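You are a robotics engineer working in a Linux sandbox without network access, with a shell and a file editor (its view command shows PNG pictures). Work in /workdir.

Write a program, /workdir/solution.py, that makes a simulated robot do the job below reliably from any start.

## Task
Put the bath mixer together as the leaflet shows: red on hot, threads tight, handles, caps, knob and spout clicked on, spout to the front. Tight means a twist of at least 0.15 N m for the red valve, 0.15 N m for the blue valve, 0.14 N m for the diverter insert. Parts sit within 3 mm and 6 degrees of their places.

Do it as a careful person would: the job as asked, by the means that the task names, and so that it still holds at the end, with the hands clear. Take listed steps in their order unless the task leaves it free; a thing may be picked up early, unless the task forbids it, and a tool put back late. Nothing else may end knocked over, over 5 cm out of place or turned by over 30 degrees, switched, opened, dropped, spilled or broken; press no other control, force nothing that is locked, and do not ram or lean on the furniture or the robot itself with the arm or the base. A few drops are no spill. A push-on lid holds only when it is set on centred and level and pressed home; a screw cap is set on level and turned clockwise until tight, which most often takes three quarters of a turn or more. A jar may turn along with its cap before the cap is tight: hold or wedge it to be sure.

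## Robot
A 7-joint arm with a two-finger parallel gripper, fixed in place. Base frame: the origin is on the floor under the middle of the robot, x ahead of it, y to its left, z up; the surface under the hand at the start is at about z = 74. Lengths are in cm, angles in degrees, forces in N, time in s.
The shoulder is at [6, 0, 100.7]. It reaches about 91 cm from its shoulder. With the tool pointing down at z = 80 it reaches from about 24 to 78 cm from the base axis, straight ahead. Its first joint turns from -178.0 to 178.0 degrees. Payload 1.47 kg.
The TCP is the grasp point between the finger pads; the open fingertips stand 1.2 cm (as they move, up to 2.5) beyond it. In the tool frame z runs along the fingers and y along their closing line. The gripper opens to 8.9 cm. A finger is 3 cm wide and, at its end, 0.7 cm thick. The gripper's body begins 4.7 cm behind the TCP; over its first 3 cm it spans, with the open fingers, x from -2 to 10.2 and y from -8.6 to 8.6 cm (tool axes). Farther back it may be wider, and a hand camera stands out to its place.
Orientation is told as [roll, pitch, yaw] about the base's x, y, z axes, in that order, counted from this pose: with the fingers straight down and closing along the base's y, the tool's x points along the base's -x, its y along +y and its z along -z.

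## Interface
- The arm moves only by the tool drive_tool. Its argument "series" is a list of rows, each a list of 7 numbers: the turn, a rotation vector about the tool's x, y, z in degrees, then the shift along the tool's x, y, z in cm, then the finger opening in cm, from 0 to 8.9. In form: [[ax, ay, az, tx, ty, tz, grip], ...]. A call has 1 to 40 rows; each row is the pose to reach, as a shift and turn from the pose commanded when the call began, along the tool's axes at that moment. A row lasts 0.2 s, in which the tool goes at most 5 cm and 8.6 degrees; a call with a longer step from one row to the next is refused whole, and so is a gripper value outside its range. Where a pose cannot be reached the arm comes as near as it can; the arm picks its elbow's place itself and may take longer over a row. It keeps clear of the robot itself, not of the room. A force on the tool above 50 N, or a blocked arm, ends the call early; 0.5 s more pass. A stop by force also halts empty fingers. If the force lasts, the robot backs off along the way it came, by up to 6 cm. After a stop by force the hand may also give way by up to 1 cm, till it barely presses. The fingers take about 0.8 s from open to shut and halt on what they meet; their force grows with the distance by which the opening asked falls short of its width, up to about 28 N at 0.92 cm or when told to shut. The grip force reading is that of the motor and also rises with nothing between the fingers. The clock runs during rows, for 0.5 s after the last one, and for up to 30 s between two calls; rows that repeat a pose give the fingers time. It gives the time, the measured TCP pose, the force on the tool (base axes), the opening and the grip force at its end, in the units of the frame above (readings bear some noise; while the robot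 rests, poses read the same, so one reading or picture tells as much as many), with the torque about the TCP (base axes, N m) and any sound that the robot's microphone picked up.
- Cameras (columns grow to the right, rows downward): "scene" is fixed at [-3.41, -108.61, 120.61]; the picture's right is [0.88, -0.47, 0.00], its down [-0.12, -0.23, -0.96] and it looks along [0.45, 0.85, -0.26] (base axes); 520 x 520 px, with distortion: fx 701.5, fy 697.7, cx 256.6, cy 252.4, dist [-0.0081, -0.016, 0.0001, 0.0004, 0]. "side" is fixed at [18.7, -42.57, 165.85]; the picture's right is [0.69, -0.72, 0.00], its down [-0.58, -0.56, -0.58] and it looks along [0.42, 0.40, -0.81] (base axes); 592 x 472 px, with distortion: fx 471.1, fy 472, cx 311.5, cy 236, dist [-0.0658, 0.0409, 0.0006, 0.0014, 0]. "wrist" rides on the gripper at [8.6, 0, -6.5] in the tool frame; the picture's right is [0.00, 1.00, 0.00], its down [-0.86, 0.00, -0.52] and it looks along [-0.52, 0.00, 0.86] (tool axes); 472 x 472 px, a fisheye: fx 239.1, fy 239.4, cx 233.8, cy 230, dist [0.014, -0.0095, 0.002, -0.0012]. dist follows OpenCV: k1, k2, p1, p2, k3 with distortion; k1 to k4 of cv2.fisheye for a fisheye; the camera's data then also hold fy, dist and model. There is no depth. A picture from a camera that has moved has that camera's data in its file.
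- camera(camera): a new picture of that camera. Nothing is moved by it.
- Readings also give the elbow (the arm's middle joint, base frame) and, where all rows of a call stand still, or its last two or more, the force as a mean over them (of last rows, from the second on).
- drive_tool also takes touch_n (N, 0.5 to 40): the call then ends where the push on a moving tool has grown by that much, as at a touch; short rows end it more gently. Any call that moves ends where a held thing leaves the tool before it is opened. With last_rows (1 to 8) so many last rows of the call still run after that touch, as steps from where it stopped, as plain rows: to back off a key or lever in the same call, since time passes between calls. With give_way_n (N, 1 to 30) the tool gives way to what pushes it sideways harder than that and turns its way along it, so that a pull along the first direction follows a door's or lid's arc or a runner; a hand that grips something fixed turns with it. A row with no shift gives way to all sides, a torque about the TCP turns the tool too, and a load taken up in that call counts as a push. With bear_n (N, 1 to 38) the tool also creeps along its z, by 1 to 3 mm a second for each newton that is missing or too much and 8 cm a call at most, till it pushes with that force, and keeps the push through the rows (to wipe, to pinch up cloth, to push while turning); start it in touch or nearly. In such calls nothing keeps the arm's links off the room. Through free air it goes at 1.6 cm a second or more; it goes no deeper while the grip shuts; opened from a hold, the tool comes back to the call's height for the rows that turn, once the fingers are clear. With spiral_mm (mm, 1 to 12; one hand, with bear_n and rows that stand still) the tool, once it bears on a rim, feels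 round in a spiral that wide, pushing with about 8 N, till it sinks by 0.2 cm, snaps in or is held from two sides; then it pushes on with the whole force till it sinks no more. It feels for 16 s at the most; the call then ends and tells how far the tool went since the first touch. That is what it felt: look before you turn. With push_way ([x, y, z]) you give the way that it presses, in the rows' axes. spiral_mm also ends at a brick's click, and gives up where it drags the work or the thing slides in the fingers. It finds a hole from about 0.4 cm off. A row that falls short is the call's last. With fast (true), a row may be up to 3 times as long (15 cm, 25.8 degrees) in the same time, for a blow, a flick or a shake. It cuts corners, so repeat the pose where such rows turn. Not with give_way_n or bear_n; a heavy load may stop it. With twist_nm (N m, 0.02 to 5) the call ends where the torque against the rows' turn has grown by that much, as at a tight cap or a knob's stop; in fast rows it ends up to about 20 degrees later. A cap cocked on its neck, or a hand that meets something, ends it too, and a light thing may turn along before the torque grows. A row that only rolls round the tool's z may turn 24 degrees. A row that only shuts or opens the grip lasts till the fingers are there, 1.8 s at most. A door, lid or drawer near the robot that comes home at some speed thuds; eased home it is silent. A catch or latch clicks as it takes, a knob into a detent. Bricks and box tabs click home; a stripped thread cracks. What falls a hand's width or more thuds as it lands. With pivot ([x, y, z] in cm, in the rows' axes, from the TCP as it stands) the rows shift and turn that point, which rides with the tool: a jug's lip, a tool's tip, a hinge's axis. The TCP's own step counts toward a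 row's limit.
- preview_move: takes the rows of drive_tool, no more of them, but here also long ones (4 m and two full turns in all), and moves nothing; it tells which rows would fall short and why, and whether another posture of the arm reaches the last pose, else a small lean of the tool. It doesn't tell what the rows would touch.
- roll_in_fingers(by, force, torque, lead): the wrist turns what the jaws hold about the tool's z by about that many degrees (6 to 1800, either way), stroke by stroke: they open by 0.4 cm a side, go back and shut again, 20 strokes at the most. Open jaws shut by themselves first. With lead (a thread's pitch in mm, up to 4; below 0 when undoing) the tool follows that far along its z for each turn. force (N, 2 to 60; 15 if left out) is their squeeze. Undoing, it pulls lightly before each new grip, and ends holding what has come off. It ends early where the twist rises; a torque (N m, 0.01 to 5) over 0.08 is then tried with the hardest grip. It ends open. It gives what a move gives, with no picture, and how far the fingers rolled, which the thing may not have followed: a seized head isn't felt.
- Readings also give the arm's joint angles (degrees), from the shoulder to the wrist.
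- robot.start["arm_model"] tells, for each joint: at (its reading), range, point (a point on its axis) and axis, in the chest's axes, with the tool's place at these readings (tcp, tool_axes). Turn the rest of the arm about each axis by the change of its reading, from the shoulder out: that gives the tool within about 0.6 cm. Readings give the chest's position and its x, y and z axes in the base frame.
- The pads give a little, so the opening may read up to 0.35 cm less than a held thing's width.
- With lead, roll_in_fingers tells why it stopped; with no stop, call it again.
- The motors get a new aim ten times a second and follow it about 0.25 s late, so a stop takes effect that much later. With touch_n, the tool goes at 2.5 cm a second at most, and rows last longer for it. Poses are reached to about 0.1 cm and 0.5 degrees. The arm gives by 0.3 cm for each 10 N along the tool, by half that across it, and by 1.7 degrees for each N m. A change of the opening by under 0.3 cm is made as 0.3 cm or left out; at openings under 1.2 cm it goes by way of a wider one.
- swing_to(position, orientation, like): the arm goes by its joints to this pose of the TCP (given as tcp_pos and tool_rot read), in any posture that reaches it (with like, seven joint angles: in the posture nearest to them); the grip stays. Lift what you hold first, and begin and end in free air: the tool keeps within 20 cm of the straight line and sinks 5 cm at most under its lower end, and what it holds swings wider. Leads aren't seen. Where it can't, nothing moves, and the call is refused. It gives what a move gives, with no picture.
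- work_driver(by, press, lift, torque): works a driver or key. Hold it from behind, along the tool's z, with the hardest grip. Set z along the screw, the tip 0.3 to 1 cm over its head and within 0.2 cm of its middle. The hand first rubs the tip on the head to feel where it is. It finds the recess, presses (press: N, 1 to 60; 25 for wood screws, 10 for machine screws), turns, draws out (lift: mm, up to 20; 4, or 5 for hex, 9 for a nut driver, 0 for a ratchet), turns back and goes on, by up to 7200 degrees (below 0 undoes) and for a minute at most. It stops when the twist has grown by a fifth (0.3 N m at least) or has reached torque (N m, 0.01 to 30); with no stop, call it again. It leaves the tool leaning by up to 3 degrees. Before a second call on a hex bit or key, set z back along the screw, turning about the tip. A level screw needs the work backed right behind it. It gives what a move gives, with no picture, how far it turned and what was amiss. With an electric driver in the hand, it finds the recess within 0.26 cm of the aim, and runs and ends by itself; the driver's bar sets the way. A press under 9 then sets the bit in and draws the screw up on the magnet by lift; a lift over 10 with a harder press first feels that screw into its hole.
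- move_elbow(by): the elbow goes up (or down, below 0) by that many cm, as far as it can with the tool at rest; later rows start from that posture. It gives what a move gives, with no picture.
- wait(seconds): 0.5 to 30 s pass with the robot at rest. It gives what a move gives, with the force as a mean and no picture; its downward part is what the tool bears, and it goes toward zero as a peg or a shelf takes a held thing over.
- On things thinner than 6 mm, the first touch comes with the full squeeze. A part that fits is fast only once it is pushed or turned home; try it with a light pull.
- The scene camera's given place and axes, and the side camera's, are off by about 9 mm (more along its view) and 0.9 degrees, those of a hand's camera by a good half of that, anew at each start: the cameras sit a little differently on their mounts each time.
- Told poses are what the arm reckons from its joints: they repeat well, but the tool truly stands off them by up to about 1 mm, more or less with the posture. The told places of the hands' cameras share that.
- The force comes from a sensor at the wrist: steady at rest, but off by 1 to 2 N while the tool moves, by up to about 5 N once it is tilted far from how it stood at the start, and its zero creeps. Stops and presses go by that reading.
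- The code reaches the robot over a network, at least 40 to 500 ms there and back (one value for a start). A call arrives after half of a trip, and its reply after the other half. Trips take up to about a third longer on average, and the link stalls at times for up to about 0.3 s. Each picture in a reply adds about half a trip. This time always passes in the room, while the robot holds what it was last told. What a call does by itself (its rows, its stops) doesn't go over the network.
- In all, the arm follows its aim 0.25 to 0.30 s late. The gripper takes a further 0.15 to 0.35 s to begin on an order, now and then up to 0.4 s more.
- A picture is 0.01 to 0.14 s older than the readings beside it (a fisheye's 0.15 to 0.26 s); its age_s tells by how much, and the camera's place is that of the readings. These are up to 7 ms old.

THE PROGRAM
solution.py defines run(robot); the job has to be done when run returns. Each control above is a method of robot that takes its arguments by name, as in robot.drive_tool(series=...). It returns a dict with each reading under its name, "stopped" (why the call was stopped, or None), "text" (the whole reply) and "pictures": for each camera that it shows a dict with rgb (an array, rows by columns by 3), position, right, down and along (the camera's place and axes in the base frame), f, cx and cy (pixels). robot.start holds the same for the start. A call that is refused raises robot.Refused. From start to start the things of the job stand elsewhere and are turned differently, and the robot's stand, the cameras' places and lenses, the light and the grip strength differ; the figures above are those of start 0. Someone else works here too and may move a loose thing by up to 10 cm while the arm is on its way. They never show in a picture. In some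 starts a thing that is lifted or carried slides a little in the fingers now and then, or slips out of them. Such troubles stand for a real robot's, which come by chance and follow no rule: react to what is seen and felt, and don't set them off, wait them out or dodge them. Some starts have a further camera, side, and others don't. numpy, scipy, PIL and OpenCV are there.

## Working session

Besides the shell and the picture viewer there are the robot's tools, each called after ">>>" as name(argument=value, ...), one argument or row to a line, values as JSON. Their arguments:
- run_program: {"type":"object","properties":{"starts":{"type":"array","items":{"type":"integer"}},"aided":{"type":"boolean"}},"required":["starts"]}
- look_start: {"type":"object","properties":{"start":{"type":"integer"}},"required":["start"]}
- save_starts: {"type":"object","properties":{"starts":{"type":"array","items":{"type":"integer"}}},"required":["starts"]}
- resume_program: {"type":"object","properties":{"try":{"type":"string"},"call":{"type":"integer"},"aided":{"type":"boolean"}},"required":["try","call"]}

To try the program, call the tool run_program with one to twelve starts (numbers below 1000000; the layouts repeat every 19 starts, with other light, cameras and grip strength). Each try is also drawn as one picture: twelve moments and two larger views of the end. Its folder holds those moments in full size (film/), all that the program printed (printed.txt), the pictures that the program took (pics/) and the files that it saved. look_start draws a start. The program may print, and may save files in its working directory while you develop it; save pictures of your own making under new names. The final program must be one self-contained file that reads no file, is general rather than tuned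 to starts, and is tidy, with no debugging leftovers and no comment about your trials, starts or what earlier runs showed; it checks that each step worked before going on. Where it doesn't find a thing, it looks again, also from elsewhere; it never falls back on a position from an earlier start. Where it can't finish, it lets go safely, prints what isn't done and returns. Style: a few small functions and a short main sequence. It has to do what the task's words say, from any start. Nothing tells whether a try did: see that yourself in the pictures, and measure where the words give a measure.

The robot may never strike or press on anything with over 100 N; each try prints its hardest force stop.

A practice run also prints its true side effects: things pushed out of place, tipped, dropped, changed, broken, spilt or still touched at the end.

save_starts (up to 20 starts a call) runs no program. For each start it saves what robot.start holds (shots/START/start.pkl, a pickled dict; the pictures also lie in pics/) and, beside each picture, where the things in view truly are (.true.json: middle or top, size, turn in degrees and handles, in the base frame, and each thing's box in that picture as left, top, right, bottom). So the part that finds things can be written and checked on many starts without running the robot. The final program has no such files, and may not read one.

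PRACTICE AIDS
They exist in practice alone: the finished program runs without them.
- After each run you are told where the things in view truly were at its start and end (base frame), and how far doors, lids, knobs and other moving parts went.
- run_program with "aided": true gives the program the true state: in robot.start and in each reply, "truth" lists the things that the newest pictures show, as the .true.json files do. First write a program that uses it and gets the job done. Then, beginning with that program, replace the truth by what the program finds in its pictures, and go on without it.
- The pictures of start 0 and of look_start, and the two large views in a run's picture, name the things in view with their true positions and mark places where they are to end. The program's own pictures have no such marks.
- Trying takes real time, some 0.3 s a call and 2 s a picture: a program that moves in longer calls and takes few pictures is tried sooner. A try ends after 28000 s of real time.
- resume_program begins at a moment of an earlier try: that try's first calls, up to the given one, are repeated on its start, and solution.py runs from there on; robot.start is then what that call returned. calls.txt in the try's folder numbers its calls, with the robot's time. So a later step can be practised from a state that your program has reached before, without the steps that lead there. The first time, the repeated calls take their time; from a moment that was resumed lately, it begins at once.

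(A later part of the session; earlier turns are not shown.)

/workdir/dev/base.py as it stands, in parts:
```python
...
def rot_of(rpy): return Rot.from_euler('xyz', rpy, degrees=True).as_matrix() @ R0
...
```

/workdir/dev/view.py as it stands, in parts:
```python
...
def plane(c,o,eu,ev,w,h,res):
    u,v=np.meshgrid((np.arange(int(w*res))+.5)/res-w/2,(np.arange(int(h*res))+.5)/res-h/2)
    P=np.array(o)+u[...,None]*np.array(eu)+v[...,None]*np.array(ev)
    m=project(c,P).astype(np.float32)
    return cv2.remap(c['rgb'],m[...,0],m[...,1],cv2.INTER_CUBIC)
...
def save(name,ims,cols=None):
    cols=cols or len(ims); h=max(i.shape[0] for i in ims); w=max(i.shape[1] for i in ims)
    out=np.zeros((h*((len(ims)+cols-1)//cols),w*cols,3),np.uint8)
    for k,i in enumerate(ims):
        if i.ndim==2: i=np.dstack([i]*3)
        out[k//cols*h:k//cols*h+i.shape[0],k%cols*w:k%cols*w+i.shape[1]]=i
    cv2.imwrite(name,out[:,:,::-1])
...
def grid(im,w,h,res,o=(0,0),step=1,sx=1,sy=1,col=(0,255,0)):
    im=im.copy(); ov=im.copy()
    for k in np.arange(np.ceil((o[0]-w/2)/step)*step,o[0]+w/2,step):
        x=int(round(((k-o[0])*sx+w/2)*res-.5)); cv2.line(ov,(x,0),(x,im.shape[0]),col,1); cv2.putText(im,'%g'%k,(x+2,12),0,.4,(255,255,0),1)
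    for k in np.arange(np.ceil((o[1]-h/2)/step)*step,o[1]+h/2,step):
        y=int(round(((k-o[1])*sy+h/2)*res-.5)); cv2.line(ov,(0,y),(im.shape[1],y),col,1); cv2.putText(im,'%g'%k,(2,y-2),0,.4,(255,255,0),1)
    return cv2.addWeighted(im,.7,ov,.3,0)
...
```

```bash
cd /workdir/dev; cat > arm.py <<'EOF'
import numpy as np, cv2, pickle
from scipy.spatial.transform import Rotation
np.set_printoptions(precision=2, suppress=True, linewidth=160)
UP = np.array([0.0, 0.0, 1.0])
DOWN_POSE = np.diag([-1.0, 1.0, -1.0])
TABLE = 74.0
def turn(vector): return cv2.Rodrigues(np.radians(np.asarray(vector, float)))[0]
def turn_vector(R): return Rotation.from_matrix(R).as_rotvec(degrees=True)
def heading(a): return np.array([np.cos(np.radians(a)), np.sin(np.radians(a)), 0.0])
def bearing(v): return float(np.degrees(np.arctan2(v[1], v[0])))
def wrap(a, period=360): return (a + period / 2) % period - period / 2
def outward(p): return bearing([p[0] - 6, p[1]])
def tool(yaw, tilt=0): return turn([0, 0, yaw + 180]) @ DOWN_POSE @ turn([0, tilt, 0])
def tip(opening): return np.sqrt(5.5 ** 2 - (opening - 1.8) ** 2 / 4) - 3.0
class Arm:
    def __init__(s, robot):
        s.robot = robot; s.model = robot.start['arm_model']; s.grip = 8.9; s.n = 0
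        s.note(robot.start)
    def note(s, r):
        s.last = r; s.p = np.array(r['tcp_pos'], float)
        s.R = Rotation.from_euler('xyz', r['tool_rot'], degrees=True).as_matrix() @ DOWN_POSE
        s.F = np.array(r['ft_force']); s.opening = r['opening']
        return r
    def forward(s, q):
        m = s.model; R = np.eye(3); t = np.array(s.robot.start['chest position']); pts = []; axs = []
        for at, p, ax, a in zip(m['at'], np.array(m['point']), np.array(m['axis']), q):
            pts.append(R @ p + t); axs.append(R @ ax); Q = turn(ax * (a - at)); t = t + R @ (p - Q @ p); R = R @ Q
        return R @ m['tcp'] + t, R @ np.array(m['tool_axes']).T, np.array(pts), np.array(axs)
    def posture(s, p, R):
        q = np.array([outward(p - 25 * R[:, 2]), 15, 0, 100, 0, 60, 0.0]); q[6] = wrap(q[0] - bearing(R[:, 1]) - 90)
        w = np.array([1, 1, 0, 1, 1, 1, 1])
        for _ in range(60):
            p1, R1, pts, axs = s.forward(q)
            e = np.r_[(p - p1) / 30, np.radians(turn_vector(R @ R1.T))]
            if np.linalg.norm(e) < 1e-3:
                q[6] = wrap(q[6]); return q
            J = np.vstack([np.cross(axs, p1 - pts).T / 30, axs.T]) * w
            q += np.clip(np.degrees(J.T @ np.linalg.solve(J @ J.T + 1e-3 * np.eye(6), e)), -15, 15)
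    def swing(s, p, R):
        p = np.array(p, float); q = s.posture(p, R)
        rpy = Rotation.from_matrix(R @ DOWN_POSE).as_euler('xyz', degrees=True)
        s.note(s.robot.swing_to(position=p.tolist(), orientation=rpy.tolist(), like=q.tolist()))
        print('swing', q.round(), np.round(s.last['joint angles']), s.p - p, s.last['stopped'])
    def drive(s, rows, **kw):
        return s.note(s.robot.drive_tool(series=np.asarray(rows, float).tolist(), **kw))
    def move(s, p=None, R=None, grip=None, step=3.0, rest=1, **kw):
        p = s.p if p is None else np.array(p, float); R = s.R if R is None else R
        if grip is not None: s.grip = grip
        d = s.R.T @ (p - s.p); w = turn_vector(s.R.T @ R)
        n = int(min(40 - rest, max(1, np.ceil(np.linalg.norm(d) / step), np.ceil(np.linalg.norm(w) / 8))))
        return s.drive([[*(w * k), *(d * k), s.grip] for k in np.minimum(np.arange(1, n + 1 + rest) / n, 1)], **kw)
    def jaws(s, grip):
        s.grip = grip; return s.drive([[0] * 6 + [grip]] * 3)
    def say(s, tag=''):
        l = s.last
        extra = {k: v for k, v in l.items() if k not in ('stopped','text','time','tcp_pos','tool_rot','ft_force','torque','opening','gripper_force','joint angles','elbow',"joints allow a turn about the tool's z of",'chest position','chest axes','truth','pictures')}
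        print(tag, 't', l['time'], 'p', l['tcp_pos'], 'r', l['tool_rot'], 'F', l['ft_force'], 'T', l['torque'], 'o', l['opening'], 'gf', l['gripper_force'], (l['stopped'] or '').replace('; the commanded pose now lies on the row\'s line, as far along as the tool got','').replace('the force on the tool changed by as much as was asked','touch'), extra or '')
    def pic(s, name=None, cam='wrist'):
        r = s.robot.camera(camera=cam)
        c = dict(r['pictures'][cam]); c['tcp'] = s.last['tcp_pos']; c['rpy'] = s.last['tool_rot']; c['opening'] = s.last['opening']; c['truth'] = r.get('truth')
        pickle.dump(c, open('v%03d.pkl' % s.n, 'wb')); s.n += 1
        if name: print('pic', s.n - 1, name)
        return c
    def true(s, name):
        t=[x for x in s.robot.camera(camera='side').get('truth') if x['name']==name]
        print('   truth', name, [(x['centre'],x['yaw'],x['tilt']) for x in t]); return t
EOF
cat > e5.py <<'EOF'
def run(robot):
    a = Arm(robot)
    a.swing([45,10,95],tool(10))
    for d in (0,0.03,0.03,0.03,0.1,-0.1,-0.03,-0.03,0.5,-0.5,3,-3):
        p=a.p.copy(); a.drive([[0,0,0,d,0,0,8.9]]*2); print(d,a.R.T@(a.p-p))
    # red valve
    c=np.array([56.2,8.8,75.2]); ax=heading(14); al=45
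    R=tool(14+180,-al)
    print(R)
    g=4.0
    R=tool(14,-al)
    A=c+ax*(3.25-2.9)+UP*(-1.0)
    p=A-R[:,2]*2.5+R[:,0]*1.5*np.sign(R[2,0])
    print(p,a.posture(p,R))
    # blue valve
    c=np.array([39.8,12.6,75.2]); ax=heading(-16)
    R=tool(-16,-al)
    A=c+ax*(3.25-2.9)+UP*(-1.0)
    p=A-R[:,2]*2.5+R[:,0]*1.5*np.sign(R[2,0])
    print(R,p,a.posture(p,R))
    R=tool(164,al)
    p=A-R[:,2]*2.5+R[:,0]*1.5*np.sign(R[2,0])
    print(R,p,a.posture(p,R))
    a.swing(p+[0,0,15],tool(-16,-20)); a.jaws(5)
    for cam in ('scene','side'): a.pic(cam=cam)
    a.move(R=tool(-16,-45))
    for cam in ('scene','side'): a.pic(cam=cam)
    a.swing([18,-40,140],tool(0,150));
    for cam in ('scene','side'): a.pic(cam=cam)
EOF
sed -i 's/a.swing(\[18,-40,140\],tool(0,150));/a.swing([40,-55,105],tool(-30,0))/' e5.py
cat >> e5.py <<'EOF'
    a.swing([30,-60,100],tool(-118,0)); a.jaws(3); a.pic(cam='scene')
    a.swing([30,-60,100],tool(-28,0)); a.pic(cam='scene')
    a.jaws(8.9); a.swing([30,-60,100],tool(-118,0)); a.pic(cam='scene')
EOF
cat arm.py e5.py > ../solution.py
```

```text
(no output)
```

>>> run_program(
  starts=[3],
)

```text
start 3: the program ran to its end; ended at 39 s after 31 calls; force stops 0; side effects: none; picture: runs/008_start3/film.png
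truly, at the start (base frame, cm): chrome shroud middle [40.3, 34.6, 75.1], turned -114.0 degrees; chrome shroud middle [42.9, 0.9, 75.1], turned 144.0 degrees; spout ring middle [76.0, -11.8, 74.5], turned -92.0 degrees; red valve middle [56.2, 8.8, 75.2], turned -136.0 degrees; blue valve middle [39.8, 12.6, 75.2], turned -166.0 degrees; red cross handle middle [49.4, -25.8, 75.3], turned -74.0 degrees; blue cross handle middle [69.1, -29.5, 75.3], turned -69.0 degrees; red index cap middle [57.2, -5.1, 74.8], turned -70.0 degrees; blue index cap middle [58.4, -15.5, 74.8], turned 84.0 degrees; diverter insert middle [76.0, 16.5, 75.2], turned -115.0 degrees; diverter knob middle [63.8, 29.0, 75.2], turned -79.0 degrees; swan spout middle [69.1, -20.1, 80.5], turned -92.0 degrees; valve holder middle [65.7, 21.1, 75.2], turned -87.0 degrees; spout holder middle [69.3, -20.1, 76.9], turned -92.0 degrees; leaflet middle [89.8, 5.3, 87.3], turned -91.0 degrees
truly, at the end (base frame, cm): chrome shroud middle [40.3, 34.6, 75.1], turned -114.0 degrees; chrome shroud middle [42.9, 0.9, 75.1], turned 144.0 degrees; spout ring middle [76.0, -11.8, 74.5], turned -92.0 degrees; red valve middle [56.2, 8.8, 75.2], turned -136.0 degrees; blue valve middle [39.8, 12.6, 75.2], turned -166.0 degrees; red cross handle middle [49.4, -25.8, 75.3], turned -74.0 degrees; blue cross handle middle [69.1, -29.5, 75.3], turned -69.0 degrees; red index cap middle [57.2, -5.1, 74.8], turned -70.0 degrees; blue index cap middle [58.4, -15.5, 74.8], turned 84.0 degrees; diverter insert middle [76.0, 16.5, 75.2], turned -115.0 degrees; diverter knob middle [63.8, 29.0, 75.2], turned -79.0 degrees; swan spout middle [69.1, -20.1, 80.5], turned -92.0 degrees
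swing [ 14. -12.   0. 132.  -0.  59.   4.] [ 14. -12.   0. 132.   0.  59.   4.] [-0.02  0.02  0.02] None
0 [-0.    0.01 -0.04]
0.03 [0.   0.   0.01]
0.03 [0.09 0.03 0.02]
0.03 [0. 0. 0.]
0.1 [ 0.15 -0.04 -0.01]
-0.1 [-0.16  0.05 -0.  ]
-0.03 [ 0.01 -0.01  0.  ]
-0.03 [0. 0. 0.]
0.5 [0.49 0.01 0.01]
-0.5 [-0.48 -0.03  0.01]
3 [ 2.97 -0.03  0.07]
-3 [-3.04  0.04 -0.01]
[[-0.69 -0.24  0.69]
 [-0.17  0.97  0.17]
 [-0.71  0.   -0.71]]
[57.23  9.06 77.03] [ 11.11  70.63   0.    41.3   -2.21 113.01  -2.91]
[[ 0.68 -0.28 -0.68]
 [-0.19 -0.96  0.19]
 [-0.71  0.   -0.71]] [40.82 12.31 77.03] [  8.74  32.22   0.   111.48  17.54  79.06  14.61]
[[-0.68  0.28 -0.68]
 [ 0.19  0.96  0.19]
 [ 0.71  0.   -0.71]] [40.82 12.31 77.03] [   8.75   32.24    0.    111.46   17.55   79.06 -165.38]
swing [ 14.  -2.   0. 126.  10.  74.  25.] [ 13.  -2.   1. 126.  10.  74.  25.] [ 0.   -0.01 -0.01] None
swing [-58.  42.   0.  42.   0.  95. -28.] [-58.  43.  -1.  41.   1.  96. -28.] [-0.15 -0.13  0.  ] None
swing [-68.  38.   0.  58.   0.  84.  50.] [-67.  38.  -3.  59.   2.  84.  49.] [ 0.02  0.   -0.03] None
swing [-68.  38.   0.  58.   0.  84. -40.] [-70.  38.   2.  59.  -1.  84. -40.] [-0.01  0.06  0.  ] None
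swing [-68.  38.   0.  58.   0.  84.  50.] [-66.  38.  -4.  58.   3.  84.  49.] [-0.05 -0.01  0.01] None
```

```bash
cd /workdir/dev; python3 -c "
from view import *
from base import rot_of
cs=run(8)
ims=[]
for i,ax in ((6,1),(7,0),(8,1)):
    c=cs[i]; R=rot_of(c['rpy']); e=R[:,ax]; 
    if e@c['right']<0: e=-e; print('flip')
    ims.append(grid(plane(c,np.array(c['tcp'])+[0,0,8],e,[0,0,-1],30,26,20),30,26,20,(0,-8),step=2))
save('/tmp/a.png',ims,3)
"
```

```text
flip
flip
```

View /tmp/a.png

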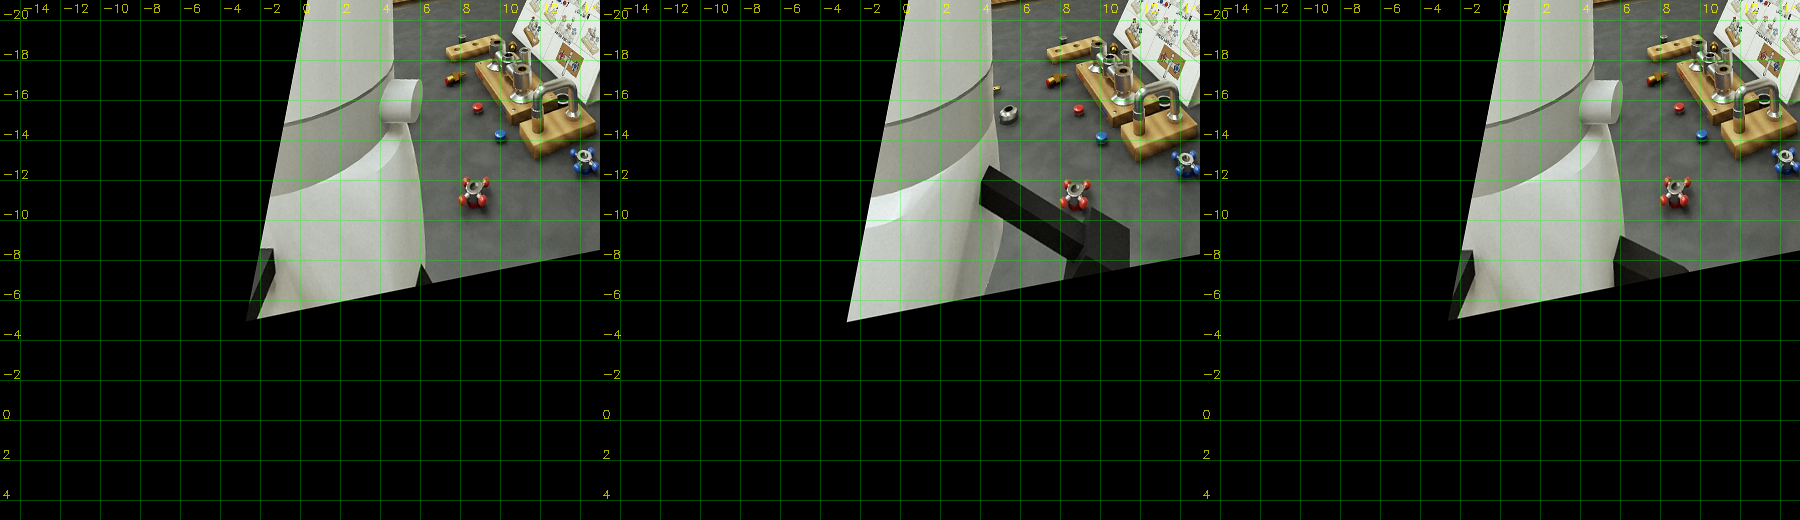

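```bash
cd /workdir/dev; cat > e6.py <<'EOF'
def run(robot):
    a = Arm(robot)
    sc=robot.start['pictures']['scene']; t=sc['position']+sc['along']*85; t[2]-=8; az=bearing(sc['along']); print(t,az)
    t[2]=max(t[2],92)
    a.swing(t,tool(az+180)); a.jaws(3); a.pic(cam='scene'); a.jaws(8.9); a.pic(cam='scene')
    a.jaws(3);a.swing(t,tool(az-90)); a.pic(cam='scene')
    c=np.array([39.8,12.6,75.2]); ax=heading(-16); al=45
    R=tool(-16+180,al)
    R=tool(-16,-al)
    A=c+ax*(3.3-2.9)+UP*(-1.0)
    p=A-R[:,2]*2.5+R[:,0]*1.5*np.sign(R[2,0])
    a.jaws(4.2)
    a.swing(p-R[:,2]*8+UP*8,R); a.move(p-R[:,2]*4); a.pic('pre'); a.move(p,step=1,touch_n=4); a.say('down')
    a.jaws(1.5); a.say('shut'); a.pic('held')
    bottom=a.R.T@(c-ax*2.9-a.p); axis=a.R.T@ax
    print(bottom,axis)
    a.move(a.p+UP*16); a.say('up'); a.pic('held up')
    port=np.array([66.98,-8.47,82.75])
    R=tool(-8,45); print(R@axis)
    a.swing(port+UP*8-R@bottom,R); a.say(); a.pic('over'); a.true('blue valve')
    a.move(port+UP*1-R@bottom,R); a.say(); a.pic('near'); a.true('blue valve')
    a.move(port-UP*1.1-R@bottom,R,step=.2,touch_n=3); a.say('in'); print('bottom at',a.p+a.R@bottom); a.pic('in'); a.true('blue valve')
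    a.jaws(4); a.say('open'); a.true('blue valve'); a.pic('released')
    a.move(a.p-a.R[:,2]*5+UP*3); a.pic('back'); a.true('blue valve')
EOF
cat arm.py e6.py > ../solution.py
```

```text
(no output)
```

>>> run_program(
  starts=[3],
  aided=true,
)

```text
start 3: the program ran to its end; ended at 39 s after 32 calls; force stops 0; side effects: none; picture: runs/009_start3/film.png
truly, at the start (base frame, cm): chrome shroud middle [40.3, 34.6, 75.1], turned -114.0 degrees; chrome shroud middle [42.9, 0.9, 75.1], turned 144.0 degrees; spout ring middle [76.0, -11.8, 74.5], turned -92.0 degrees; red valve middle [56.2, 8.8, 75.2], turned -136.0 degrees; blue valve middle [39.8, 12.6, 75.2], turned -166.0 degrees; red cross handle middle [49.4, -25.8, 75.3], turned -74.0 degrees; blue cross handle middle [69.1, -29.5, 75.3], turned -69.0 degrees; red index cap middle [57.2, -5.1, 74.8], turned -70.0 degrees; blue index cap middle [58.4, -15.5, 74.8], turned 84.0 degrees; diverter insert middle [76.0, 16.5, 75.2], turned -115.0 degrees; diverter knob middle [63.8, 29.0, 75.2], turned -79.0 degrees; swan spout middle [69.1, -20.1, 80.5], turned -92.0 degrees; valve holder middle [65.7, 21.1, 75.2], turned -87.0 degrees; spout holder middle [69.3, -20.1, 76.9], turned -92.0 degrees; leaflet middle [89.8, 5.3, 87.3], turned -91.0 degrees
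truly, at the end (base frame, cm): chrome shroud middle [40.3, 34.6, 75.1], turned -114.0 degrees; chrome shroud middle [42.9, 0.9, 75.1], turned 144.0 degrees; spout ring middle [76.0, -11.8, 74.5], turned -92.0 degrees; red valve middle [56.3, 8.7, 75.2], turned -77.0 degrees; blue valve middle [39.7, 12.6, 75.2], turned -106.0 degrees; red cross handle middle [49.4, -25.8, 75.3], turned -74.0 degrees; blue cross handle middle [69.1, -29.5, 75.3], turned -69.0 degrees; red index cap middle [57.2, -5.1, 74.8], turned -70.0 degrees; blue index cap middle [58.4, -15.5, 74.8], turned 84.0 degrees; diverter insert middle [76.0, 16.5, 75.2], turned -115.0 degrees; diverter knob middle [63.8, 29.0, 75.2], turned -79.0 degrees; swan spout middle [69.1, -20.1, 80.5], turned -92.0 degrees; spout holder middle [69.3, -20.1, 76.9], turned -92.0 degrees; leaflet middle [89.8, 5.3, 87.3], turned -91.0 degrees; valve holder middle [65.7, 21.1, 75.2], turned -87.0 degrees
[55.65 -7.85 82.16] 72.07190225491168
swing [ -9.   9.   0. 114.   0.  57.  99.] [ -9.   9.   0. 114.   0.  57.  99.] [-0.01 -0.   -0.03] None
swing [ -9.   9.   0. 114.   0.  57.   9.] [-10.   9.   1. 114.  -0.  57.   9.] [-0.02 -0.05  0.  ] None
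swing [  6.  28.   0.  93.  15. 102.  19.] [  5.  28.   1.  93.  15. 102.  19.] [-0.04  0.03  0.03] None
pic 3 pre
down t 20.6 p [41.73, 12.07, 77.94] r [0.1, -44.6, 163.8] F [-0.7, 0.1, 0.0] T [-0.01, -0.06, 0.01] o 4.16 gf 0.0 stopped in row 4: touch {'stopped in row 4': "the force on the tool changed by as much as was asked; the commanded pose now lies on the row's line, as far along as the tool got"}
shut t 22.6 p [41.78, 12.07, 78.01] r [0.0, -44.9, 163.9] F [-0.9, 0.0, 1.4] T [-0.03, -0.25, -0.03] o 1.47 gf 0.2  {'mean force': [-1.03, -0.01, 1.16]}
pic 4 held
[-1.52  0.04  5.48] [ 0.71 -0.   -0.71]
up t 24.9 p [41.76, 12.03, 93.91] r [0.1, -45.1, 163.9] F [-0.8, -0.1, -0.2] T [0.01, -0.07, -0.01] o 1.47 gf 0.1  
pic 5 held up
[0. 0. 1.]
swing [ -8.   6.   0. 135.  -2.  -6.   2.] [ -6.   6.  -2. 135.   0.  -6.  -0.] [ 0.02 -0.    0.01] None
 t 28.1 p [64.23, -8.04, 95.71] r [0.0, 45.0, 172.0] F [0.5, 0.0, -0.2] T [0.0, 0.03, -0.01] o 1.47 gf 0.1  
pic 6 over
   truth blue valve [([39.7, 12.6, 75.2], -106.0, 90)]
 t 30.2 p [64.18, -8.03, 88.68] r [0.0, 44.9, 171.9] F [0.4, 0.0, 0.0] T [0.0, 0.06, -0.01] o 1.47 gf 0.0  
pic 7 near
   truth blue valve [([39.7, 12.6, 75.2], -106.0, 90)]
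in t 33.9 p [64.23, -8.04, 86.63] r [0.0, 44.9, 171.9] F [0.3, -0.1, 0.3] T [0.01, 0.07, 0.01] o 1.47 gf 0.0  
bottom at [66.99 -8.48 81.67]
pic 8 in
   truth blue valve [([39.7, 12.6, 75.2], -106.0, 90)]
open t 36.0 p [64.23, -8.04, 86.65] r [0.0, 44.9, 171.9] F [0.3, 0.1, 0.1] T [0.0, 0.06, -0.01] o 3.97 gf 0.0  {'mean force': [0.32, -0.09, 0.16]}
   truth blue valve [([39.7, 12.6, 75.2], -106.0, 90)]
pic 9 released
pic 10 back
   truth blue valve [([39.7, 12.6, 75.2], -106.0, 90)]
```

```bash
cd /workdir/dev; python3 -c "
from view import *
from base import rot_of
cs=run(9)
ims=[]
for i,ax in ((0,1),(1,1),(2,0)):
    c=cs[i]; R=rot_of(c['rpy']); e=R[:,ax]; 
    if e@c['right']<0: e=-e; print('flip')
    ims.append(grid(plane(c,np.array(c['tcp'])+[0,0,12],e,[0,0,-1],26,34,22),26,34,22,(0,-12),step=2))
save('/tmp/a.png',ims,3)
"
```

```text
flip
flip
```

View /tmp/a.png

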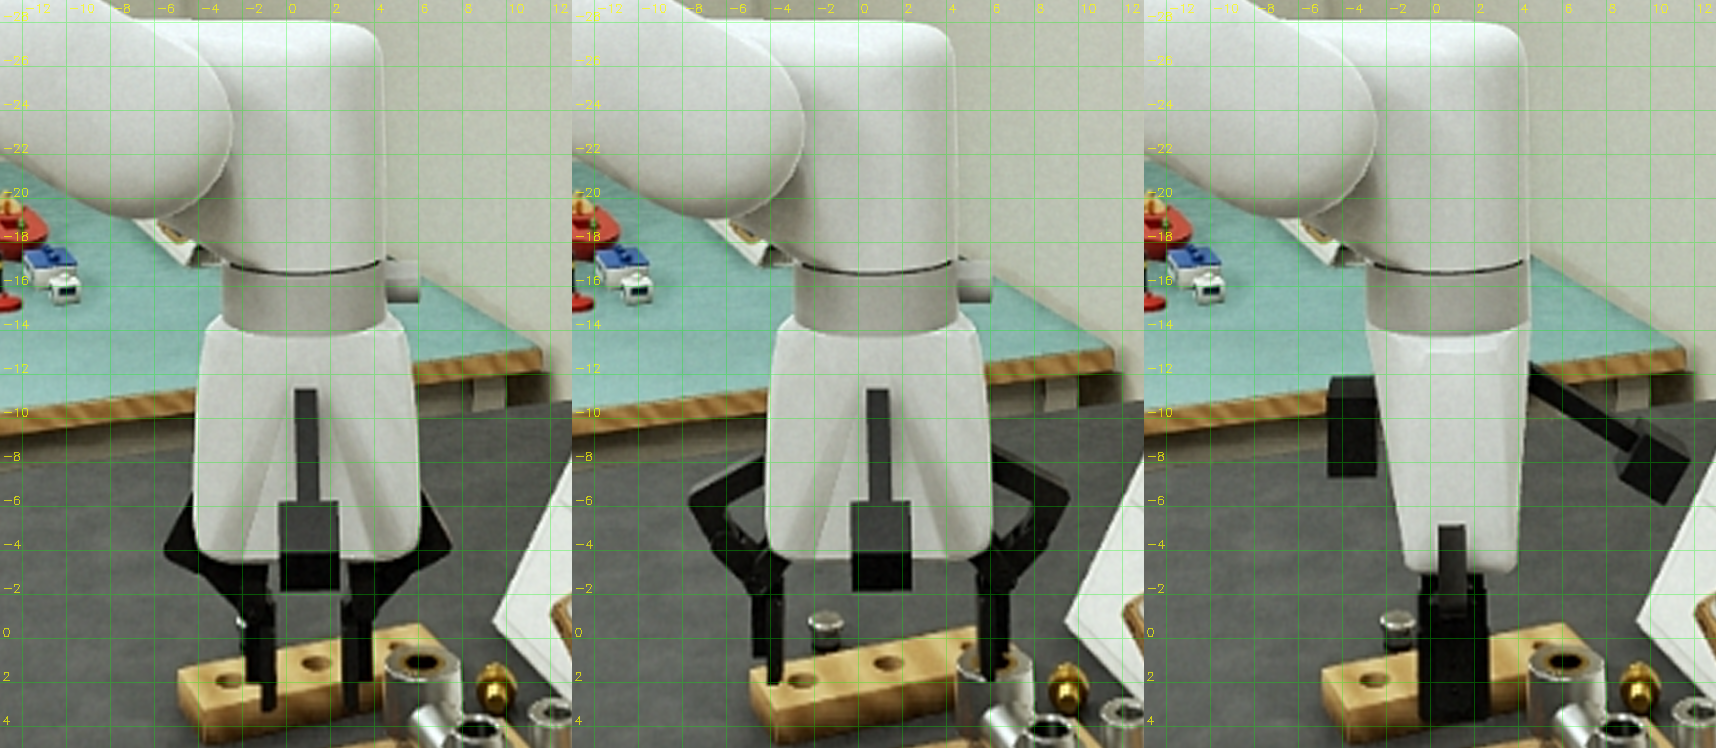

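```bash
cd /workdir/dev; sed -i "s/if k not in ('stopped','text'/if not k.startswith('stopped') and k not in ('stopped','text'/" arm.py; cat > e6.py <<'EOF'
def run(robot):
    a = Arm(robot)
    c=np.array([39.8,12.6,75.2]); ax=heading(-16); al=45
    R=tool(-16+180,al)
    A=c+ax*(3.3-2.9)+UP*(-1.0)
    p=A-R[:,2]*2.5+R[:,0]*1.5*np.sign(R[2,0])
    a.jaws(4.2)
    a.swing(p-R[:,2]*8+UP*8,R); a.move(p-R[:,2]*4); a.pic('pre'); a.move(p,step=1,touch_n=4); a.say('down')
    a.jaws(1.5); a.say('shut'); a.pic('held')
    bottom=a.R.T@(c-ax*2.9-a.p); axis=a.R.T@ax
    print(bottom,axis)
    a.move(a.p+UP*16); a.say('up'); a.pic('held up')
    port=np.array([66.98,-8.47,82.75])
    R=tool(-8+180-30,-45); print(R@axis)
    a.swing(port+UP*8-R@bottom,R); a.say(); a.pic('over'); a.true('blue valve')
    a.move(port+UP*1-R@bottom,R); a.say(); a.pic('near'); a.true('blue valve')
    a.move(port-UP*1.1-R@bottom,R,step=.2,touch_n=3); a.say('in'); print('bottom at',a.p+a.R@bottom); a.pic('in'); a.true('blue valve')
    a.jaws(4); a.say('open'); a.true('blue valve'); a.pic('released')
    a.move(a.p-a.R[:,2]*5+UP*3); a.pic('back'); a.true('blue valve')
    a.swing(port+UP*12,tool(-60)); a.pic()
EOF
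cat arm.py e6.py > ../solution.py
```

```text
(no output)
```

>>> run_program(
  starts=[3],
  aided=true,
)

```text
start 3: the program ran to its end; ended at 35 s after 26 calls; force stops 0; side effects: none; picture: runs/010_start3/film.png
truly, at the start (base frame, cm): chrome shroud middle [40.3, 34.6, 75.1], turned -114.0 degrees; chrome shroud middle [42.9, 0.9, 75.1], turned 144.0 degrees; spout ring middle [76.0, -11.8, 74.5], turned -92.0 degrees; red valve middle [56.2, 8.8, 75.2], turned -136.0 degrees; blue valve middle [39.8, 12.6, 75.2], turned -166.0 degrees; red cross handle middle [49.4, -25.8, 75.3], turned -74.0 degrees; blue cross handle middle [69.1, -29.5, 75.3], turned -69.0 degrees; red index cap middle [57.2, -5.1, 74.8], turned -70.0 degrees; blue index cap middle [58.4, -15.5, 74.8], turned 84.0 degrees; diverter insert middle [76.0, 16.5, 75.2], turned -115.0 degrees; diverter knob middle [63.8, 29.0, 75.2], turned -79.0 degrees; swan spout middle [69.1, -20.1, 80.5], turned -92.0 degrees; valve holder middle [65.7, 21.1, 75.2], turned -87.0 degrees; spout holder middle [69.3, -20.1, 76.9], turned -92.0 degrees; leaflet middle [89.8, 5.3, 87.3], turned -91.0 degrees
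truly, at the end (base frame, cm): chrome shroud middle [40.3, 34.6, 75.1], turned -114.0 degrees; chrome shroud middle [42.9, 0.9, 75.1], turned 144.0 degrees; spout ring middle [76.0, -11.8, 74.5], turned -92.0 degrees; red valve middle [56.2, 8.8, 75.2], turned -136.0 degrees; blue valve middle [67.0, -8.5, 84.7], turned 142.0 degrees; red cross handle middle [49.4, -25.8, 75.3], turned -74.0 degrees; blue cross handle middle [69.1, -29.5, 75.3], turned -69.0 degrees; red index cap middle [57.2, -5.1, 74.8], turned -70.0 degrees; blue index cap middle [58.4, -15.5, 74.8], turned 84.0 degrees; diverter insert middle [76.0, 16.5, 75.2], turned -115.0 degrees; diverter knob middle [63.8, 29.0, 75.2], turned -79.0 degrees; swan spout middle [69.1, -20.1, 80.5], turned -92.0 degrees; spout holder middle [69.3, -20.1, 76.9], turned -92.0 degrees; leaflet middle [89.8, 5.3, 87.3], turned -91.0 degrees; valve holder middle [65.7, 21.1, 75.2], turned -87.0 degrees
swing [   6.   28.    0.   93.   15.  102. -161.] [   5.   28.    1.   93.   15.  102. -161.] [-0.04  0.    0.  ] None
pic 0 pre
down t 13.5 p [40.94, 12.24, 77.03] r [0.0, 45.1, -16.0] F [-0.7, 0.1, -0.2] T [-0.02, -0.06, 0.01] o 4.2 gf 0.1  
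shut t 15.2 p [40.95, 12.24, 77.04] r [0.0, 45.1, -16.0] F [-0.5, -0.1, 0.1] T [0.0, -0.08, -0.01] o 2.75 gf 27.7  {'mean force': [-0.63, 0.03, -0.08]}
pic 1 held
[1.59 0.03 4.21] [-0.71 -0.   -0.71]
up t 17.6 p [40.92, 12.18, 93.01] r [0.0, 45.1, -16.0] F [-0.8, 0.0, -0.8] T [0.0, -0.08, -0.01] o 2.75 gf 28.0  
pic 2 held up
[-0.  0.  1.]
swing [ -4.  10.   0. 121. -68.  25. -88.] [ -2.  10.  -1. 121. -68.  25. -88.] [-0.04  0.03 -0.02] None
 t 20.9 p [65.47, -7.33, 94.83] r [0.2, -45.1, -38.2] F [0.4, -0.5, -1.1] T [0.03, 0.01, 0.02] o 2.75 gf 28.0  
pic 3 over
   truth blue valve [([66.9, -8.5, 93.6], 142.0, 0)]
 t 22.9 p [65.52, -7.42, 87.83] r [0.2, -45.0, -38.2] F [0.4, -0.1, -0.8] T [0.0, 0.04, -0.01] o 2.75 gf 27.8  
pic 4 near
   truth blue valve [([67.0, -8.5, 86.6], 142.0, 0)]
in t 26.6 p [65.56, -7.32, 85.91] r [-0.6, -44.8, -37.6] F [0.5, -0.3, 0.0] T [0.03, 0.02, 0.01] o 2.75 gf 27.4 stopped in row 12: touch 
bottom at [67.   -8.45 81.8 ]
pic 5 in
   truth blue valve [([67.0, -8.5, 84.7], 142.0, 0)]
open t 28.7 p [65.56, -7.32, 85.92] r [-0.6, -44.8, -37.6] F [0.5, 0.0, 0.0] T [-0.01, 0.06, -0.03] o 4.03 gf 0.1  {'mean force': [0.4, -0.2, -0.1]}
   truth blue valve [([67.0, -8.5, 84.7], 142.0, 0)]
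pic 6 released
pic 7 back
   truth blue valve [([67.0, -8.5, 84.7], 142.0, 0)]
swing [-8. 30.  0. 80.  0. 71. 52.] [-8. 30.  0. 80. -0. 71. 52.] [ 0.   -0.05 -0.02] None
```

```bash
cd /workdir/dev; cat > e7.py <<'EOF'
def run(robot):
    a = Arm(robot); a.grip=4
    port=np.array([66.98,-8.47,82.75])
    a.move(port+UP*6,tool(-68)); a.move(port+UP*(0.8+0.3+2.5),touch_n=3,step=.5); a.say(); a.pic()
    a.jaws(1.5); a.say(); a.true('blue valve')
    for k in range(6):
        a.note(robot.roll_in_fingers(by=270,force=20,torque=0.2,lead=2)); a.say(); a.true('blue valve'); a.pic()
        if k==0: print(a.last['text'])
EOF
cat arm.py e7.py > ../solution.py; tail -3 ../runs/010_start3/calls.txt
```

```text
24 31.2 s camera
25 34.8 s swing_to
26 34.9 s camera
```

>>> resume_program(
  try="010_start3",
  call=25,
  aided=true,
)

```text
start 3: the program ran to its end; ended at 181 s after 23 calls; force stops 0; side effects: none; picture: runs/011_start3/film.png
truly, at the start (base frame, cm): chrome shroud middle [40.3, 34.6, 75.1], turned -114.0 degrees; chrome shroud middle [42.9, 0.9, 75.1], turned 144.0 degrees; spout ring middle [76.0, -11.8, 74.5], turned -92.0 degrees; red valve middle [56.2, 8.8, 75.2], turned -136.0 degrees; blue valve middle [39.8, 12.6, 75.2], turned -166.0 degrees; red cross handle middle [49.4, -25.8, 75.3], turned -74.0 degrees; blue cross handle middle [69.1, -29.5, 75.3], turned -69.0 degrees; red index cap middle [57.2, -5.1, 74.8], turned -70.0 degrees; blue index cap middle [58.4, -15.5, 74.8], turned 84.0 degrees; diverter insert middle [76.0, 16.5, 75.2], turned -115.0 degrees; diverter knob middle [63.8, 29.0, 75.2], turned -79.0 degrees; swan spout middle [69.1, -20.1, 80.5], turned -92.0 degrees; valve holder middle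 [65.7, 21.1, 75.2], turned -87.0 degrees; spout holder middle [69.3, -20.1, 76.9], turned -92.0 degrees; leaflet middle [89.8, 5.3, 87.3], turned -91.0 degrees
truly, at the end (base frame, cm): chrome shroud middle [40.3, 34.6, 75.1], turned -114.0 degrees; chrome shroud middle [42.9, 0.9, 75.1], turned 144.0 degrees; spout ring middle [76.0, -11.8, 74.5], turned -92.0 degrees; red valve middle [56.2, 8.8, 75.2], turned -136.0 degrees; blue valve middle [67.0, -8.5, 83.9], turned 146.0 degrees; red cross handle middle [49.4, -25.8, 75.3], turned -74.0 degrees; blue cross handle middle [69.1, -29.5, 75.3], turned -69.0 degrees; red index cap middle [57.2, -5.1, 74.8], turned -70.0 degrees; blue index cap middle [58.4, -15.5, 74.8], turned 84.0 degrees; diverter insert middle [76.0, 16.5, 75.2], turned -115.0 degrees; diverter knob middle [63.8, 29.0, 75.2], turned -79.0 degrees; swan spout middle [69.1, -20.1, 80.5], turned -92.0 degrees; spout holder middle [69.3, -20.1, 76.9], turned -92.0 degrees; leaflet middle [89.8, 5.3, 87.3], turned -91.0 degrees; valve holder middle [65.7, 21.1, 75.2], turned -87.0 degrees
 t 38.2 p [67.03, -8.39, 86.38] r [-0.1, 0.0, 112.1] F [0.1, -0.1, 0.2] T [0.01, 0.02, 0.0] o 4.03 gf 0.1  
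 t 40.9 p [66.99, -8.42, 86.4] r [0.0, 0.0, 112.1] F [-0.2, -0.1, 0.0] T [-0.01, 0.01, 0.01] o 2.39 gf 27.8  {'mean force': [-0.47, -0.22, 0.29]}
   truth blue valve [([67.0, -8.5, 84.7], 142.0, 0)]
 t 60.0 p [67.07, -8.43, 86.24] r [-0.1, 0.2, 22.2] F [-0.1, 0.0, 0.2] T [-0.01, -0.02, 0.0] o 3.59 gf 0.1  {'mean force': [0.04, -0.04, 0.18], 'fingers rolled': 270.0, 'strokes': 3}
   truth blue valve [([67.0, -8.5, 84.5], -128.0, 0)]
time: 60.0
tcp_pos: [67.07, -8.43, 86.24]
tool_rot: [-0.1, 0.2, 22.2]
ft_force: [-0.1, 0.0, 0.2]
mean force: [0.04, -0.04, 0.18]
torque: [-0.01, -0.02, 0.0]
opening: 3.59
gripper_force: 0.1
joint angles: [9.8, 36.2, -22.9, 86.7, 15.2, 60.2, 141.0]
elbow: [27.3, 1.6, 121.49]
chest position: [0.0, 0.0, 100.71]
chest axes: [[1.0, 0.0, 0.0], [0.0, 1.0, 0.0], [0.0, 0.0, 1.0]]
fingers rolled: 270.0
strokes: 3
 t 88.2 p [67.01, -8.45, 86.14] r [0.3, 0.3, 112.0] F [0.0, 0.0, 0.3] T [-0.01, 0.0, 0.0] o 3.59 gf 0.1  {'mean force': [0.06, 0.16, 0.24], 'fingers rolled': 270.0, 'strokes': 3}
   truth blue valve [([67.0, -8.5, 84.4], -38.0, 0)]
 t 107.8 p [67.05, -8.48, 85.98] r [-0.1, 0.5, 21.8] F [-0.1, -0.1, 0.3] T [0.01, -0.01, 0.0] o 3.59 gf 0.1  {'mean force': [0.13, -0.23, 0.24], 'fingers rolled': 270.0, 'strokes': 3}
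   truth blue valve [([67.0, -8.5, 84.2], 52.0, 0)]
 t 136.3 p [67.03, -8.43, 85.84] r [0.5, 0.0, 111.6] F [-0.2, -0.1, 0.3] T [0.02, -0.03, 0.0] o 3.59 gf 0.1  {'mean force': [-0.02, -0.03, 0.22], 'fingers rolled': 270.0, 'strokes': 3}
   truth blue valve [([67.0, -8.5, 84.1], 142.0, 0)]
 t 156.6 p [66.97, -8.49, 85.75] r [0.3, 0.5, 21.3] F [0.0, 0.0, 0.4] T [0.0, 0.01, 0.0] o 3.59 gf 0.0  {'mean force': [-0.09, -0.19, 0.48], 'fingers rolled': 270.0, 'strokes': 3}
   truth blue valve [([67.0, -8.5, 84.0], -129.0, 0)]
 t 180.8 p [67.02, -8.45, 85.72] r [0.5, -0.3, 117.1] F [-0.1, -0.1, 0.3] T [0.0, -0.01, 0.01] o 3.59 gf 0.0 the twist at the wrist rose to the torque asked for {'mean force': [-0.16, 0.04, 0.49], 'fingers rolled': 82.0, 'strokes': 3}
   truth blue valve [([67.0, -8.5, 83.9], 146.0, 0)]
```

```bash
cd /workdir/dev; cat > e8.py <<'EOF'
def run(robot):
    a = Arm(robot); a.grip=3.6
    a.move(R=tool(146+30-180)); a.say()
    a.jaws(0); a.say()
    for k in range(14):
        a.drive([[0,0,1.5,0,0,0,0]]*3); a.say()
    a.true('blue valve')
    for k in range(8):
        a.drive([[0,0,4,0,0,0,0]]*3); a.say()
    a.jaws(3.6); a.true('blue valve')
EOF
cat arm.py e8.py > ../solution.py; tail -3 ../runs/011_start3/calls.txt
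```

```text
46 180.8 s roll_in_fingers
47 181.0 s camera
48 181.2 s camera
```

>>> resume_program(
  try="011_start3",
  call=46,
  aided=true,
)

```text
start 3: the program ran to its end; ended at 217 s after 27 calls; force stops 0; side effects: none; picture: runs/012_start3/film.png
truly, at the start (base frame, cm): chrome shroud middle [40.3, 34.6, 75.1], turned -114.0 degrees; chrome shroud middle [42.9, 0.9, 75.1], turned 144.0 degrees; spout ring middle [76.0, -11.8, 74.5], turned -92.0 degrees; red valve middle [56.2, 8.8, 75.2], turned -136.0 degrees; blue valve middle [39.8, 12.6, 75.2], turned -166.0 degrees; red cross handle middle [49.4, -25.8, 75.3], turned -74.0 degrees; blue cross handle middle [69.1, -29.5, 75.3], turned -69.0 degrees; red index cap middle [57.2, -5.1, 74.8], turned -70.0 degrees; blue index cap middle [58.4, -15.5, 74.8], turned 84.0 degrees; diverter insert middle [76.0, 16.5, 75.2], turned -115.0 degrees; diverter knob middle [63.8, 29.0, 75.2], turned -79.0 degrees; swan spout middle [69.1, -20.1, 80.5], turned -92.0 degrees; valve holder middle [65.7, 21.1, 75.2], turned -87.0 degrees; spout holder middle [69.3, -20.1, 76.9], turned -92.0 degrees; leaflet middle [89.8, 5.3, 87.3], turned -91.0 degrees
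truly, at the end (base frame, cm): chrome shroud middle [40.3, 34.6, 75.1], turned -114.0 degrees; chrome shroud middle [42.9, 0.9, 75.1], turned 144.0 degrees; spout ring middle [76.0, -11.8, 74.5], turned -92.0 degrees; red valve middle [56.2, 8.8, 75.2], turned -136.0 degrees; blue valve middle [67.0, -8.5, 83.9], turned 142.0 degrees; red cross handle middle [49.4, -25.8, 75.3], turned -74.0 degrees; blue cross handle middle [69.1, -29.5, 75.3], turned -69.0 degrees; red index cap middle [57.2, -5.1, 74.8], turned -70.0 degrees; blue index cap middle [58.4, -15.5, 74.8], turned 84.0 degrees; diverter insert middle [76.0, 16.5, 75.2], turned -115.0 degrees; diverter knob middle [63.8, 29.0, 75.2], turned -79.0 degrees; swan spout middle [69.1, -20.1, 80.5], turned -92.0 degrees; spout holder middle [69.3, -20.1, 76.9], turned -92.0 degrees; leaflet middle [89.8, 5.3, 87.3], turned -91.0 degrees; valve holder middle [65.7, 21.1, 75.2], turned -87.0 degrees
force': [-0.04, -0.55, 0.33]}
 t 194.5 p [67.04, -8.48, 85.71] r [0.1, -0.2, 166.9] F [-0.1, -0.7, 0.4] T [0.01, -0.05, 0.67] o 2.48 gf 28.0  {'mean force': [-0.01, -0.6, 0.27]}
 t 195.9 p [67.04, -8.48, 85.71] r [0.1, -0.2, 165.2] F [-0.1, -0.2, 0.2] T [-0.03, -0.03, 0.61] o 2.52 gf 27.8  {'mean force': [-0.07, -0.29, 0.37]}
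 t 197.3 p [67.04, -8.48, 85.71] r [0.1, -0.2, 163.7] F [-0.3, -0.2, 0.3] T [-0.02, -0.06, 0.57] o 2.56 gf 28.2  {'mean force': [-0.19, -0.21, 0.43]}
 t 198.6 p [67.04, -8.48, 85.7] r [0.1, -0.2, 162.0] F [0.1, -0.2, 0.4] T [-0.02, -0.01, 0.56] o 2.6 gf 28.0  {'mean force': [-0.07, -0.23, 0.34]}
 t 199.9 p [67.05, -8.48, 85.7] r [0.1, -0.2, 160.6] F [-0.1, -0.3, 0.4] T [-0.04, -0.03, 0.56] o 2.6 gf 28.0  {'mean force': [0.01, -0.42, 0.41]}
 t 201.2 p [67.05, -8.49, 85.7] r [0.1, -0.2, 159.0] F [0.0, -0.6, 0.3] T [0.01, 0.0, 0.52] o 2.65 gf 27.6  {'mean force': [-0.11, -0.53, 0.35]}
 t 202.5 p [67.05, -8.49, 85.7] r [0.1, -0.2, 157.6] F [-0.1, -0.4, 0.5] T [-0.04, -0.03, 0.53] o 2.65 gf 28.1  {'mean force': [-0.09, -0.53, 0.36]}
 t 203.8 p [67.05, -8.49, 85.7] r [0.1, -0.2, 155.7] F [-0.2, -0.3, 0.2] T [-0.04, -0.03, 0.49] o 2.69 gf 27.9  {'mean force': [-0.13, -0.21, 0.35]}
   truth blue valve [([67.0, -8.5, 83.9], 142.0, 0)]
 t 205.4 p [67.05, -8.49, 85.7] r [0.1, -0.2, 151.9] F [-0.2, 0.0, 0.4] T [0.0, -0.02, 0.42] o 2.73 gf 27.5  {'mean force': [-0.29, 0.16, 0.49]}
 t 206.7 p [67.05, -8.5, 85.7] r [0.1, -0.2, 148.0] F [-0.3, -0.4, 0.4] T [-0.03, -0.04, 0.38] o 2.73 gf 27.7  {'mean force': [-0.2, -0.42, 0.52]}
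 t 208.1 p [67.05, -8.5, 85.7] r [0.1, -0.2, 144.0] F [-0.3, -0.4, 0.6] T [-0.01, -0.03, 0.34] o 2.75 gf 28.2  {'mean force': [-0.33, -0.34, 0.47]}
 t 209.4 p [67.05, -8.51, 85.69] r [0.0, -0.2, 139.5] F [-0.3, 0.1, 0.5] T [-0.03, -0.04, 0.29] o 2.75 gf 27.9  {'mean force': [-0.34, -0.03, 0.48]}
 t 210.7 p [67.05, -8.51, 85.69] r [0.0, -0.2, 135.6] F [-0.4, -0.3, 0.5] T [-0.02, -0.04, 0.24] o 2.73 gf 27.4  {'mean force': [-0.36, -0.28, 0.44]}
 t 212.0 p [67.04, -8.5, 85.69] r [0.0, -0.2, 131.5] F [-0.3, -0.1, 0.5] T [-0.01, -0.05, 0.17] o 2.73 gf 27.8  {'mean force': [-0.36, -0.14, 0.44]}
 t 213.3 p [67.03, -8.5, 85.69] r [0.0, -0.2, 127.3] F [-0.2, -0.2, 0.4] T [0.0, -0.02, 0.14] o 2.69 gf 28.2  {'mean force': [-0.35, -0.08, 0.46]}
 t 214.7 p [67.03, -8.51, 85.69] r [0.0, -0.2, 123.5] F [0.0, 0.1, 0.4] T [-0.03, 0.0, 0.06] o 2.6 gf 27.8  {'mean force': [-0.23, 0.18, 0.37]}
   truth blue valve [([67.0, -8.5, 83.9], 142.0, 0)]
```

```bash
cd /workdir/runs/012_start3; head -9 printed.txt | cut -c1-150; grep -i -c -E "crack|sound|click" printed.txt
```

```text
 t 183.3 p [67.02, -8.5, 85.7] r [0.2, -0.2, 176.1] F [-0.2, 0.0, 0.3] T [-0.01, -0.03, 0.0] o 3.59 gf 0.1  
 t 185.3 p [67.02, -8.47, 85.71] r [0.1, -0.2, 176.0] F [-0.1, -0.1, 0.6] T [0.02, -0.02, 0.01] o 2.39 gf 27.7  {'mean force': [-0.24, -0.09, 0.46]}
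 t 186.6 p [67.02, -8.47, 85.71] r [0.1, -0.2, 175.0] F [-0.1, -0.4, 0.5] T [0.02, -0.02, 0.28] o 2.39 gf 28.0  {'mean force': [-0.09, -0.45, 0.38]}
 t 187.9 p [67.02, -8.47, 85.71] r [0.1, -0.2, 173.6] F [-0.2, 0.0, 0.5] T [-0.03, -0.04, 0.26] o 2.39 gf 27.8  {'mean force': [-0.06, -0.26, 0.55]}
 t 189.2 p [67.02, -8.47, 85.71] r [0.1, -0.2, 172.1] F [0.0, -0.1, 0.3] T [-0.02, 0.0, 0.28] o 2.39 gf 28.1  {'mean force': [-0.08, -0.14, 0.4]}
 t 190.5 p [67.02, -8.47, 85.71] r [0.1, -0.2, 170.9] F [0.0, -0.2, 0.4] T [-0.04, 0.0, 0.47] o 2.39 gf 27.4  {'mean force': [-0.06, -0.33, 0.4]}
 t 191.9 p [67.02, -8.47, 85.71] r [0.1, -0.2, 170.0] F [0.0, -0.5, 0.5] T [-0.01, -0.01, 0.64] o 2.44 gf 27.6  {'mean force': [0.02, -0.59, 0.43]}
 t 193.2 p [67.03, -8.47, 85.71] r [0.1, -0.2, 168.4] F [-0.1, -0.6, 0.2] T [-0.02, -0.03, 0.7] o 2.44 gf 27.7  {'mean force': [-0.04, -0.55, 0.33]}
 t 194.5 p [67.04, -8.48, 85.71] r [0.1, -0.2, 166.9] F [-0.1, -0.7, 0.4] T [0.01, -0.05, 0.67] o 2.48 gf 28.0  {'mean force': [-0.01, -0.6, 0.27]}
0
```

```bash
cd /workdir/dev; cat > ex.py <<'EOF'
def brief(a,tag=''):
    l=a.last; ex={k:v for k,v in l.items() if not k.startswith('stopped') and k not in ('mean force','text','time','tcp_pos','tool_rot','ft_force','torque','opening','gripper_force','joint angles','elbow',"joints allow a turn about the tool's z of",'chest position','chest axes','truth','pictures')}
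    print(tag,l['tcp_pos'],'F',l.get('mean force',l['ft_force']),'o',l['opening'],(l['stopped'] or '')[:60],ex or '')
def pick(a,c,ztip,w,yaw,tilt=0,H=96):
    R=tool(yaw,tilt); c=np.array(c,float)
    p=np.array([c[0],c[1],ztip])-R[:,2]*tip(w)
    a.move([a.p[0],a.p[1],max(H,a.p[2])]); a.jaws(w+1.6)
    a.swing([p[0],p[1],H-3],R); a.move(p+UP*3,R); a.move(p,R,touch_n=4); a.jaws(0); brief(a,'picked'); a.pic()
    off=a.R.T@(np.array([c[0],c[1],74])-a.p)
    a.move([p[0],p[1],H],R); return off
def profile(a,n,d):
    for k in range(n):
        a.drive([[0,0,0,*(a.R.T@(-UP*d)),a.grip]]*2); brief(a)
        if a.last['stopped'] or a.F[2]>42: break
EOF
cat > e9.py <<'EOF'
def run(robot):
    a = Arm(robot); a.grip=3.6
    port=np.array([66.98,-8.47,82.75])
    off=pick(a,[42.87,.88,74],74.4,4.1,0)
    R=tool(-50); a.swing(port+UP*7-R@off,R); a.pic()
    a.move(port+UP*2.5-R@off,R,touch_n=3); brief(a); a.move(port-UP*.5-R@off,R,touch_n=3,step=.3); brief(a,'shroud'); print(a.p+R@off); a.pic()
    profile(a,3,.15); a.jaws(5.7); a.true('chrome shroud')
    off=pick(a,[49.4,-25.75,74],74.9,4.6,-74+45)
    R=tool(-45); a.swing(port+UP*7-R@off,R); a.pic()
    a.move(port+UP*1-R@off,R,touch_n=3,step=.3); brief(a,'handle'); print(a.p+R@off); a.pic(); a.true('red cross handle')
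    profile(a,14,.15); a.jaws(6.2); a.true('red cross handle')
    off=pick(a,[57.15,-5.1,74],74.75,2.3,-100)
    R=tool(-45); a.swing(port+UP*9-R@off,R); a.pic()
    a.move(port+UP*3-R@off,R,touch_n=3,step=.3); brief(a,'cap'); print(a.p+R@off); a.pic(); a.true('red index cap')
    profile(a,10,.15); a.jaws(4); a.true('red index cap'); a.move(a.p+UP*3); a.pic()
EOF
cat arm.py ex.py e9.py > ../solution.py; tail -3 ../runs/012_start3/calls.txt
```

```text
71 214.7 s drive_tool
72 216.4 s drive_tool
73 216.5 s camera
```

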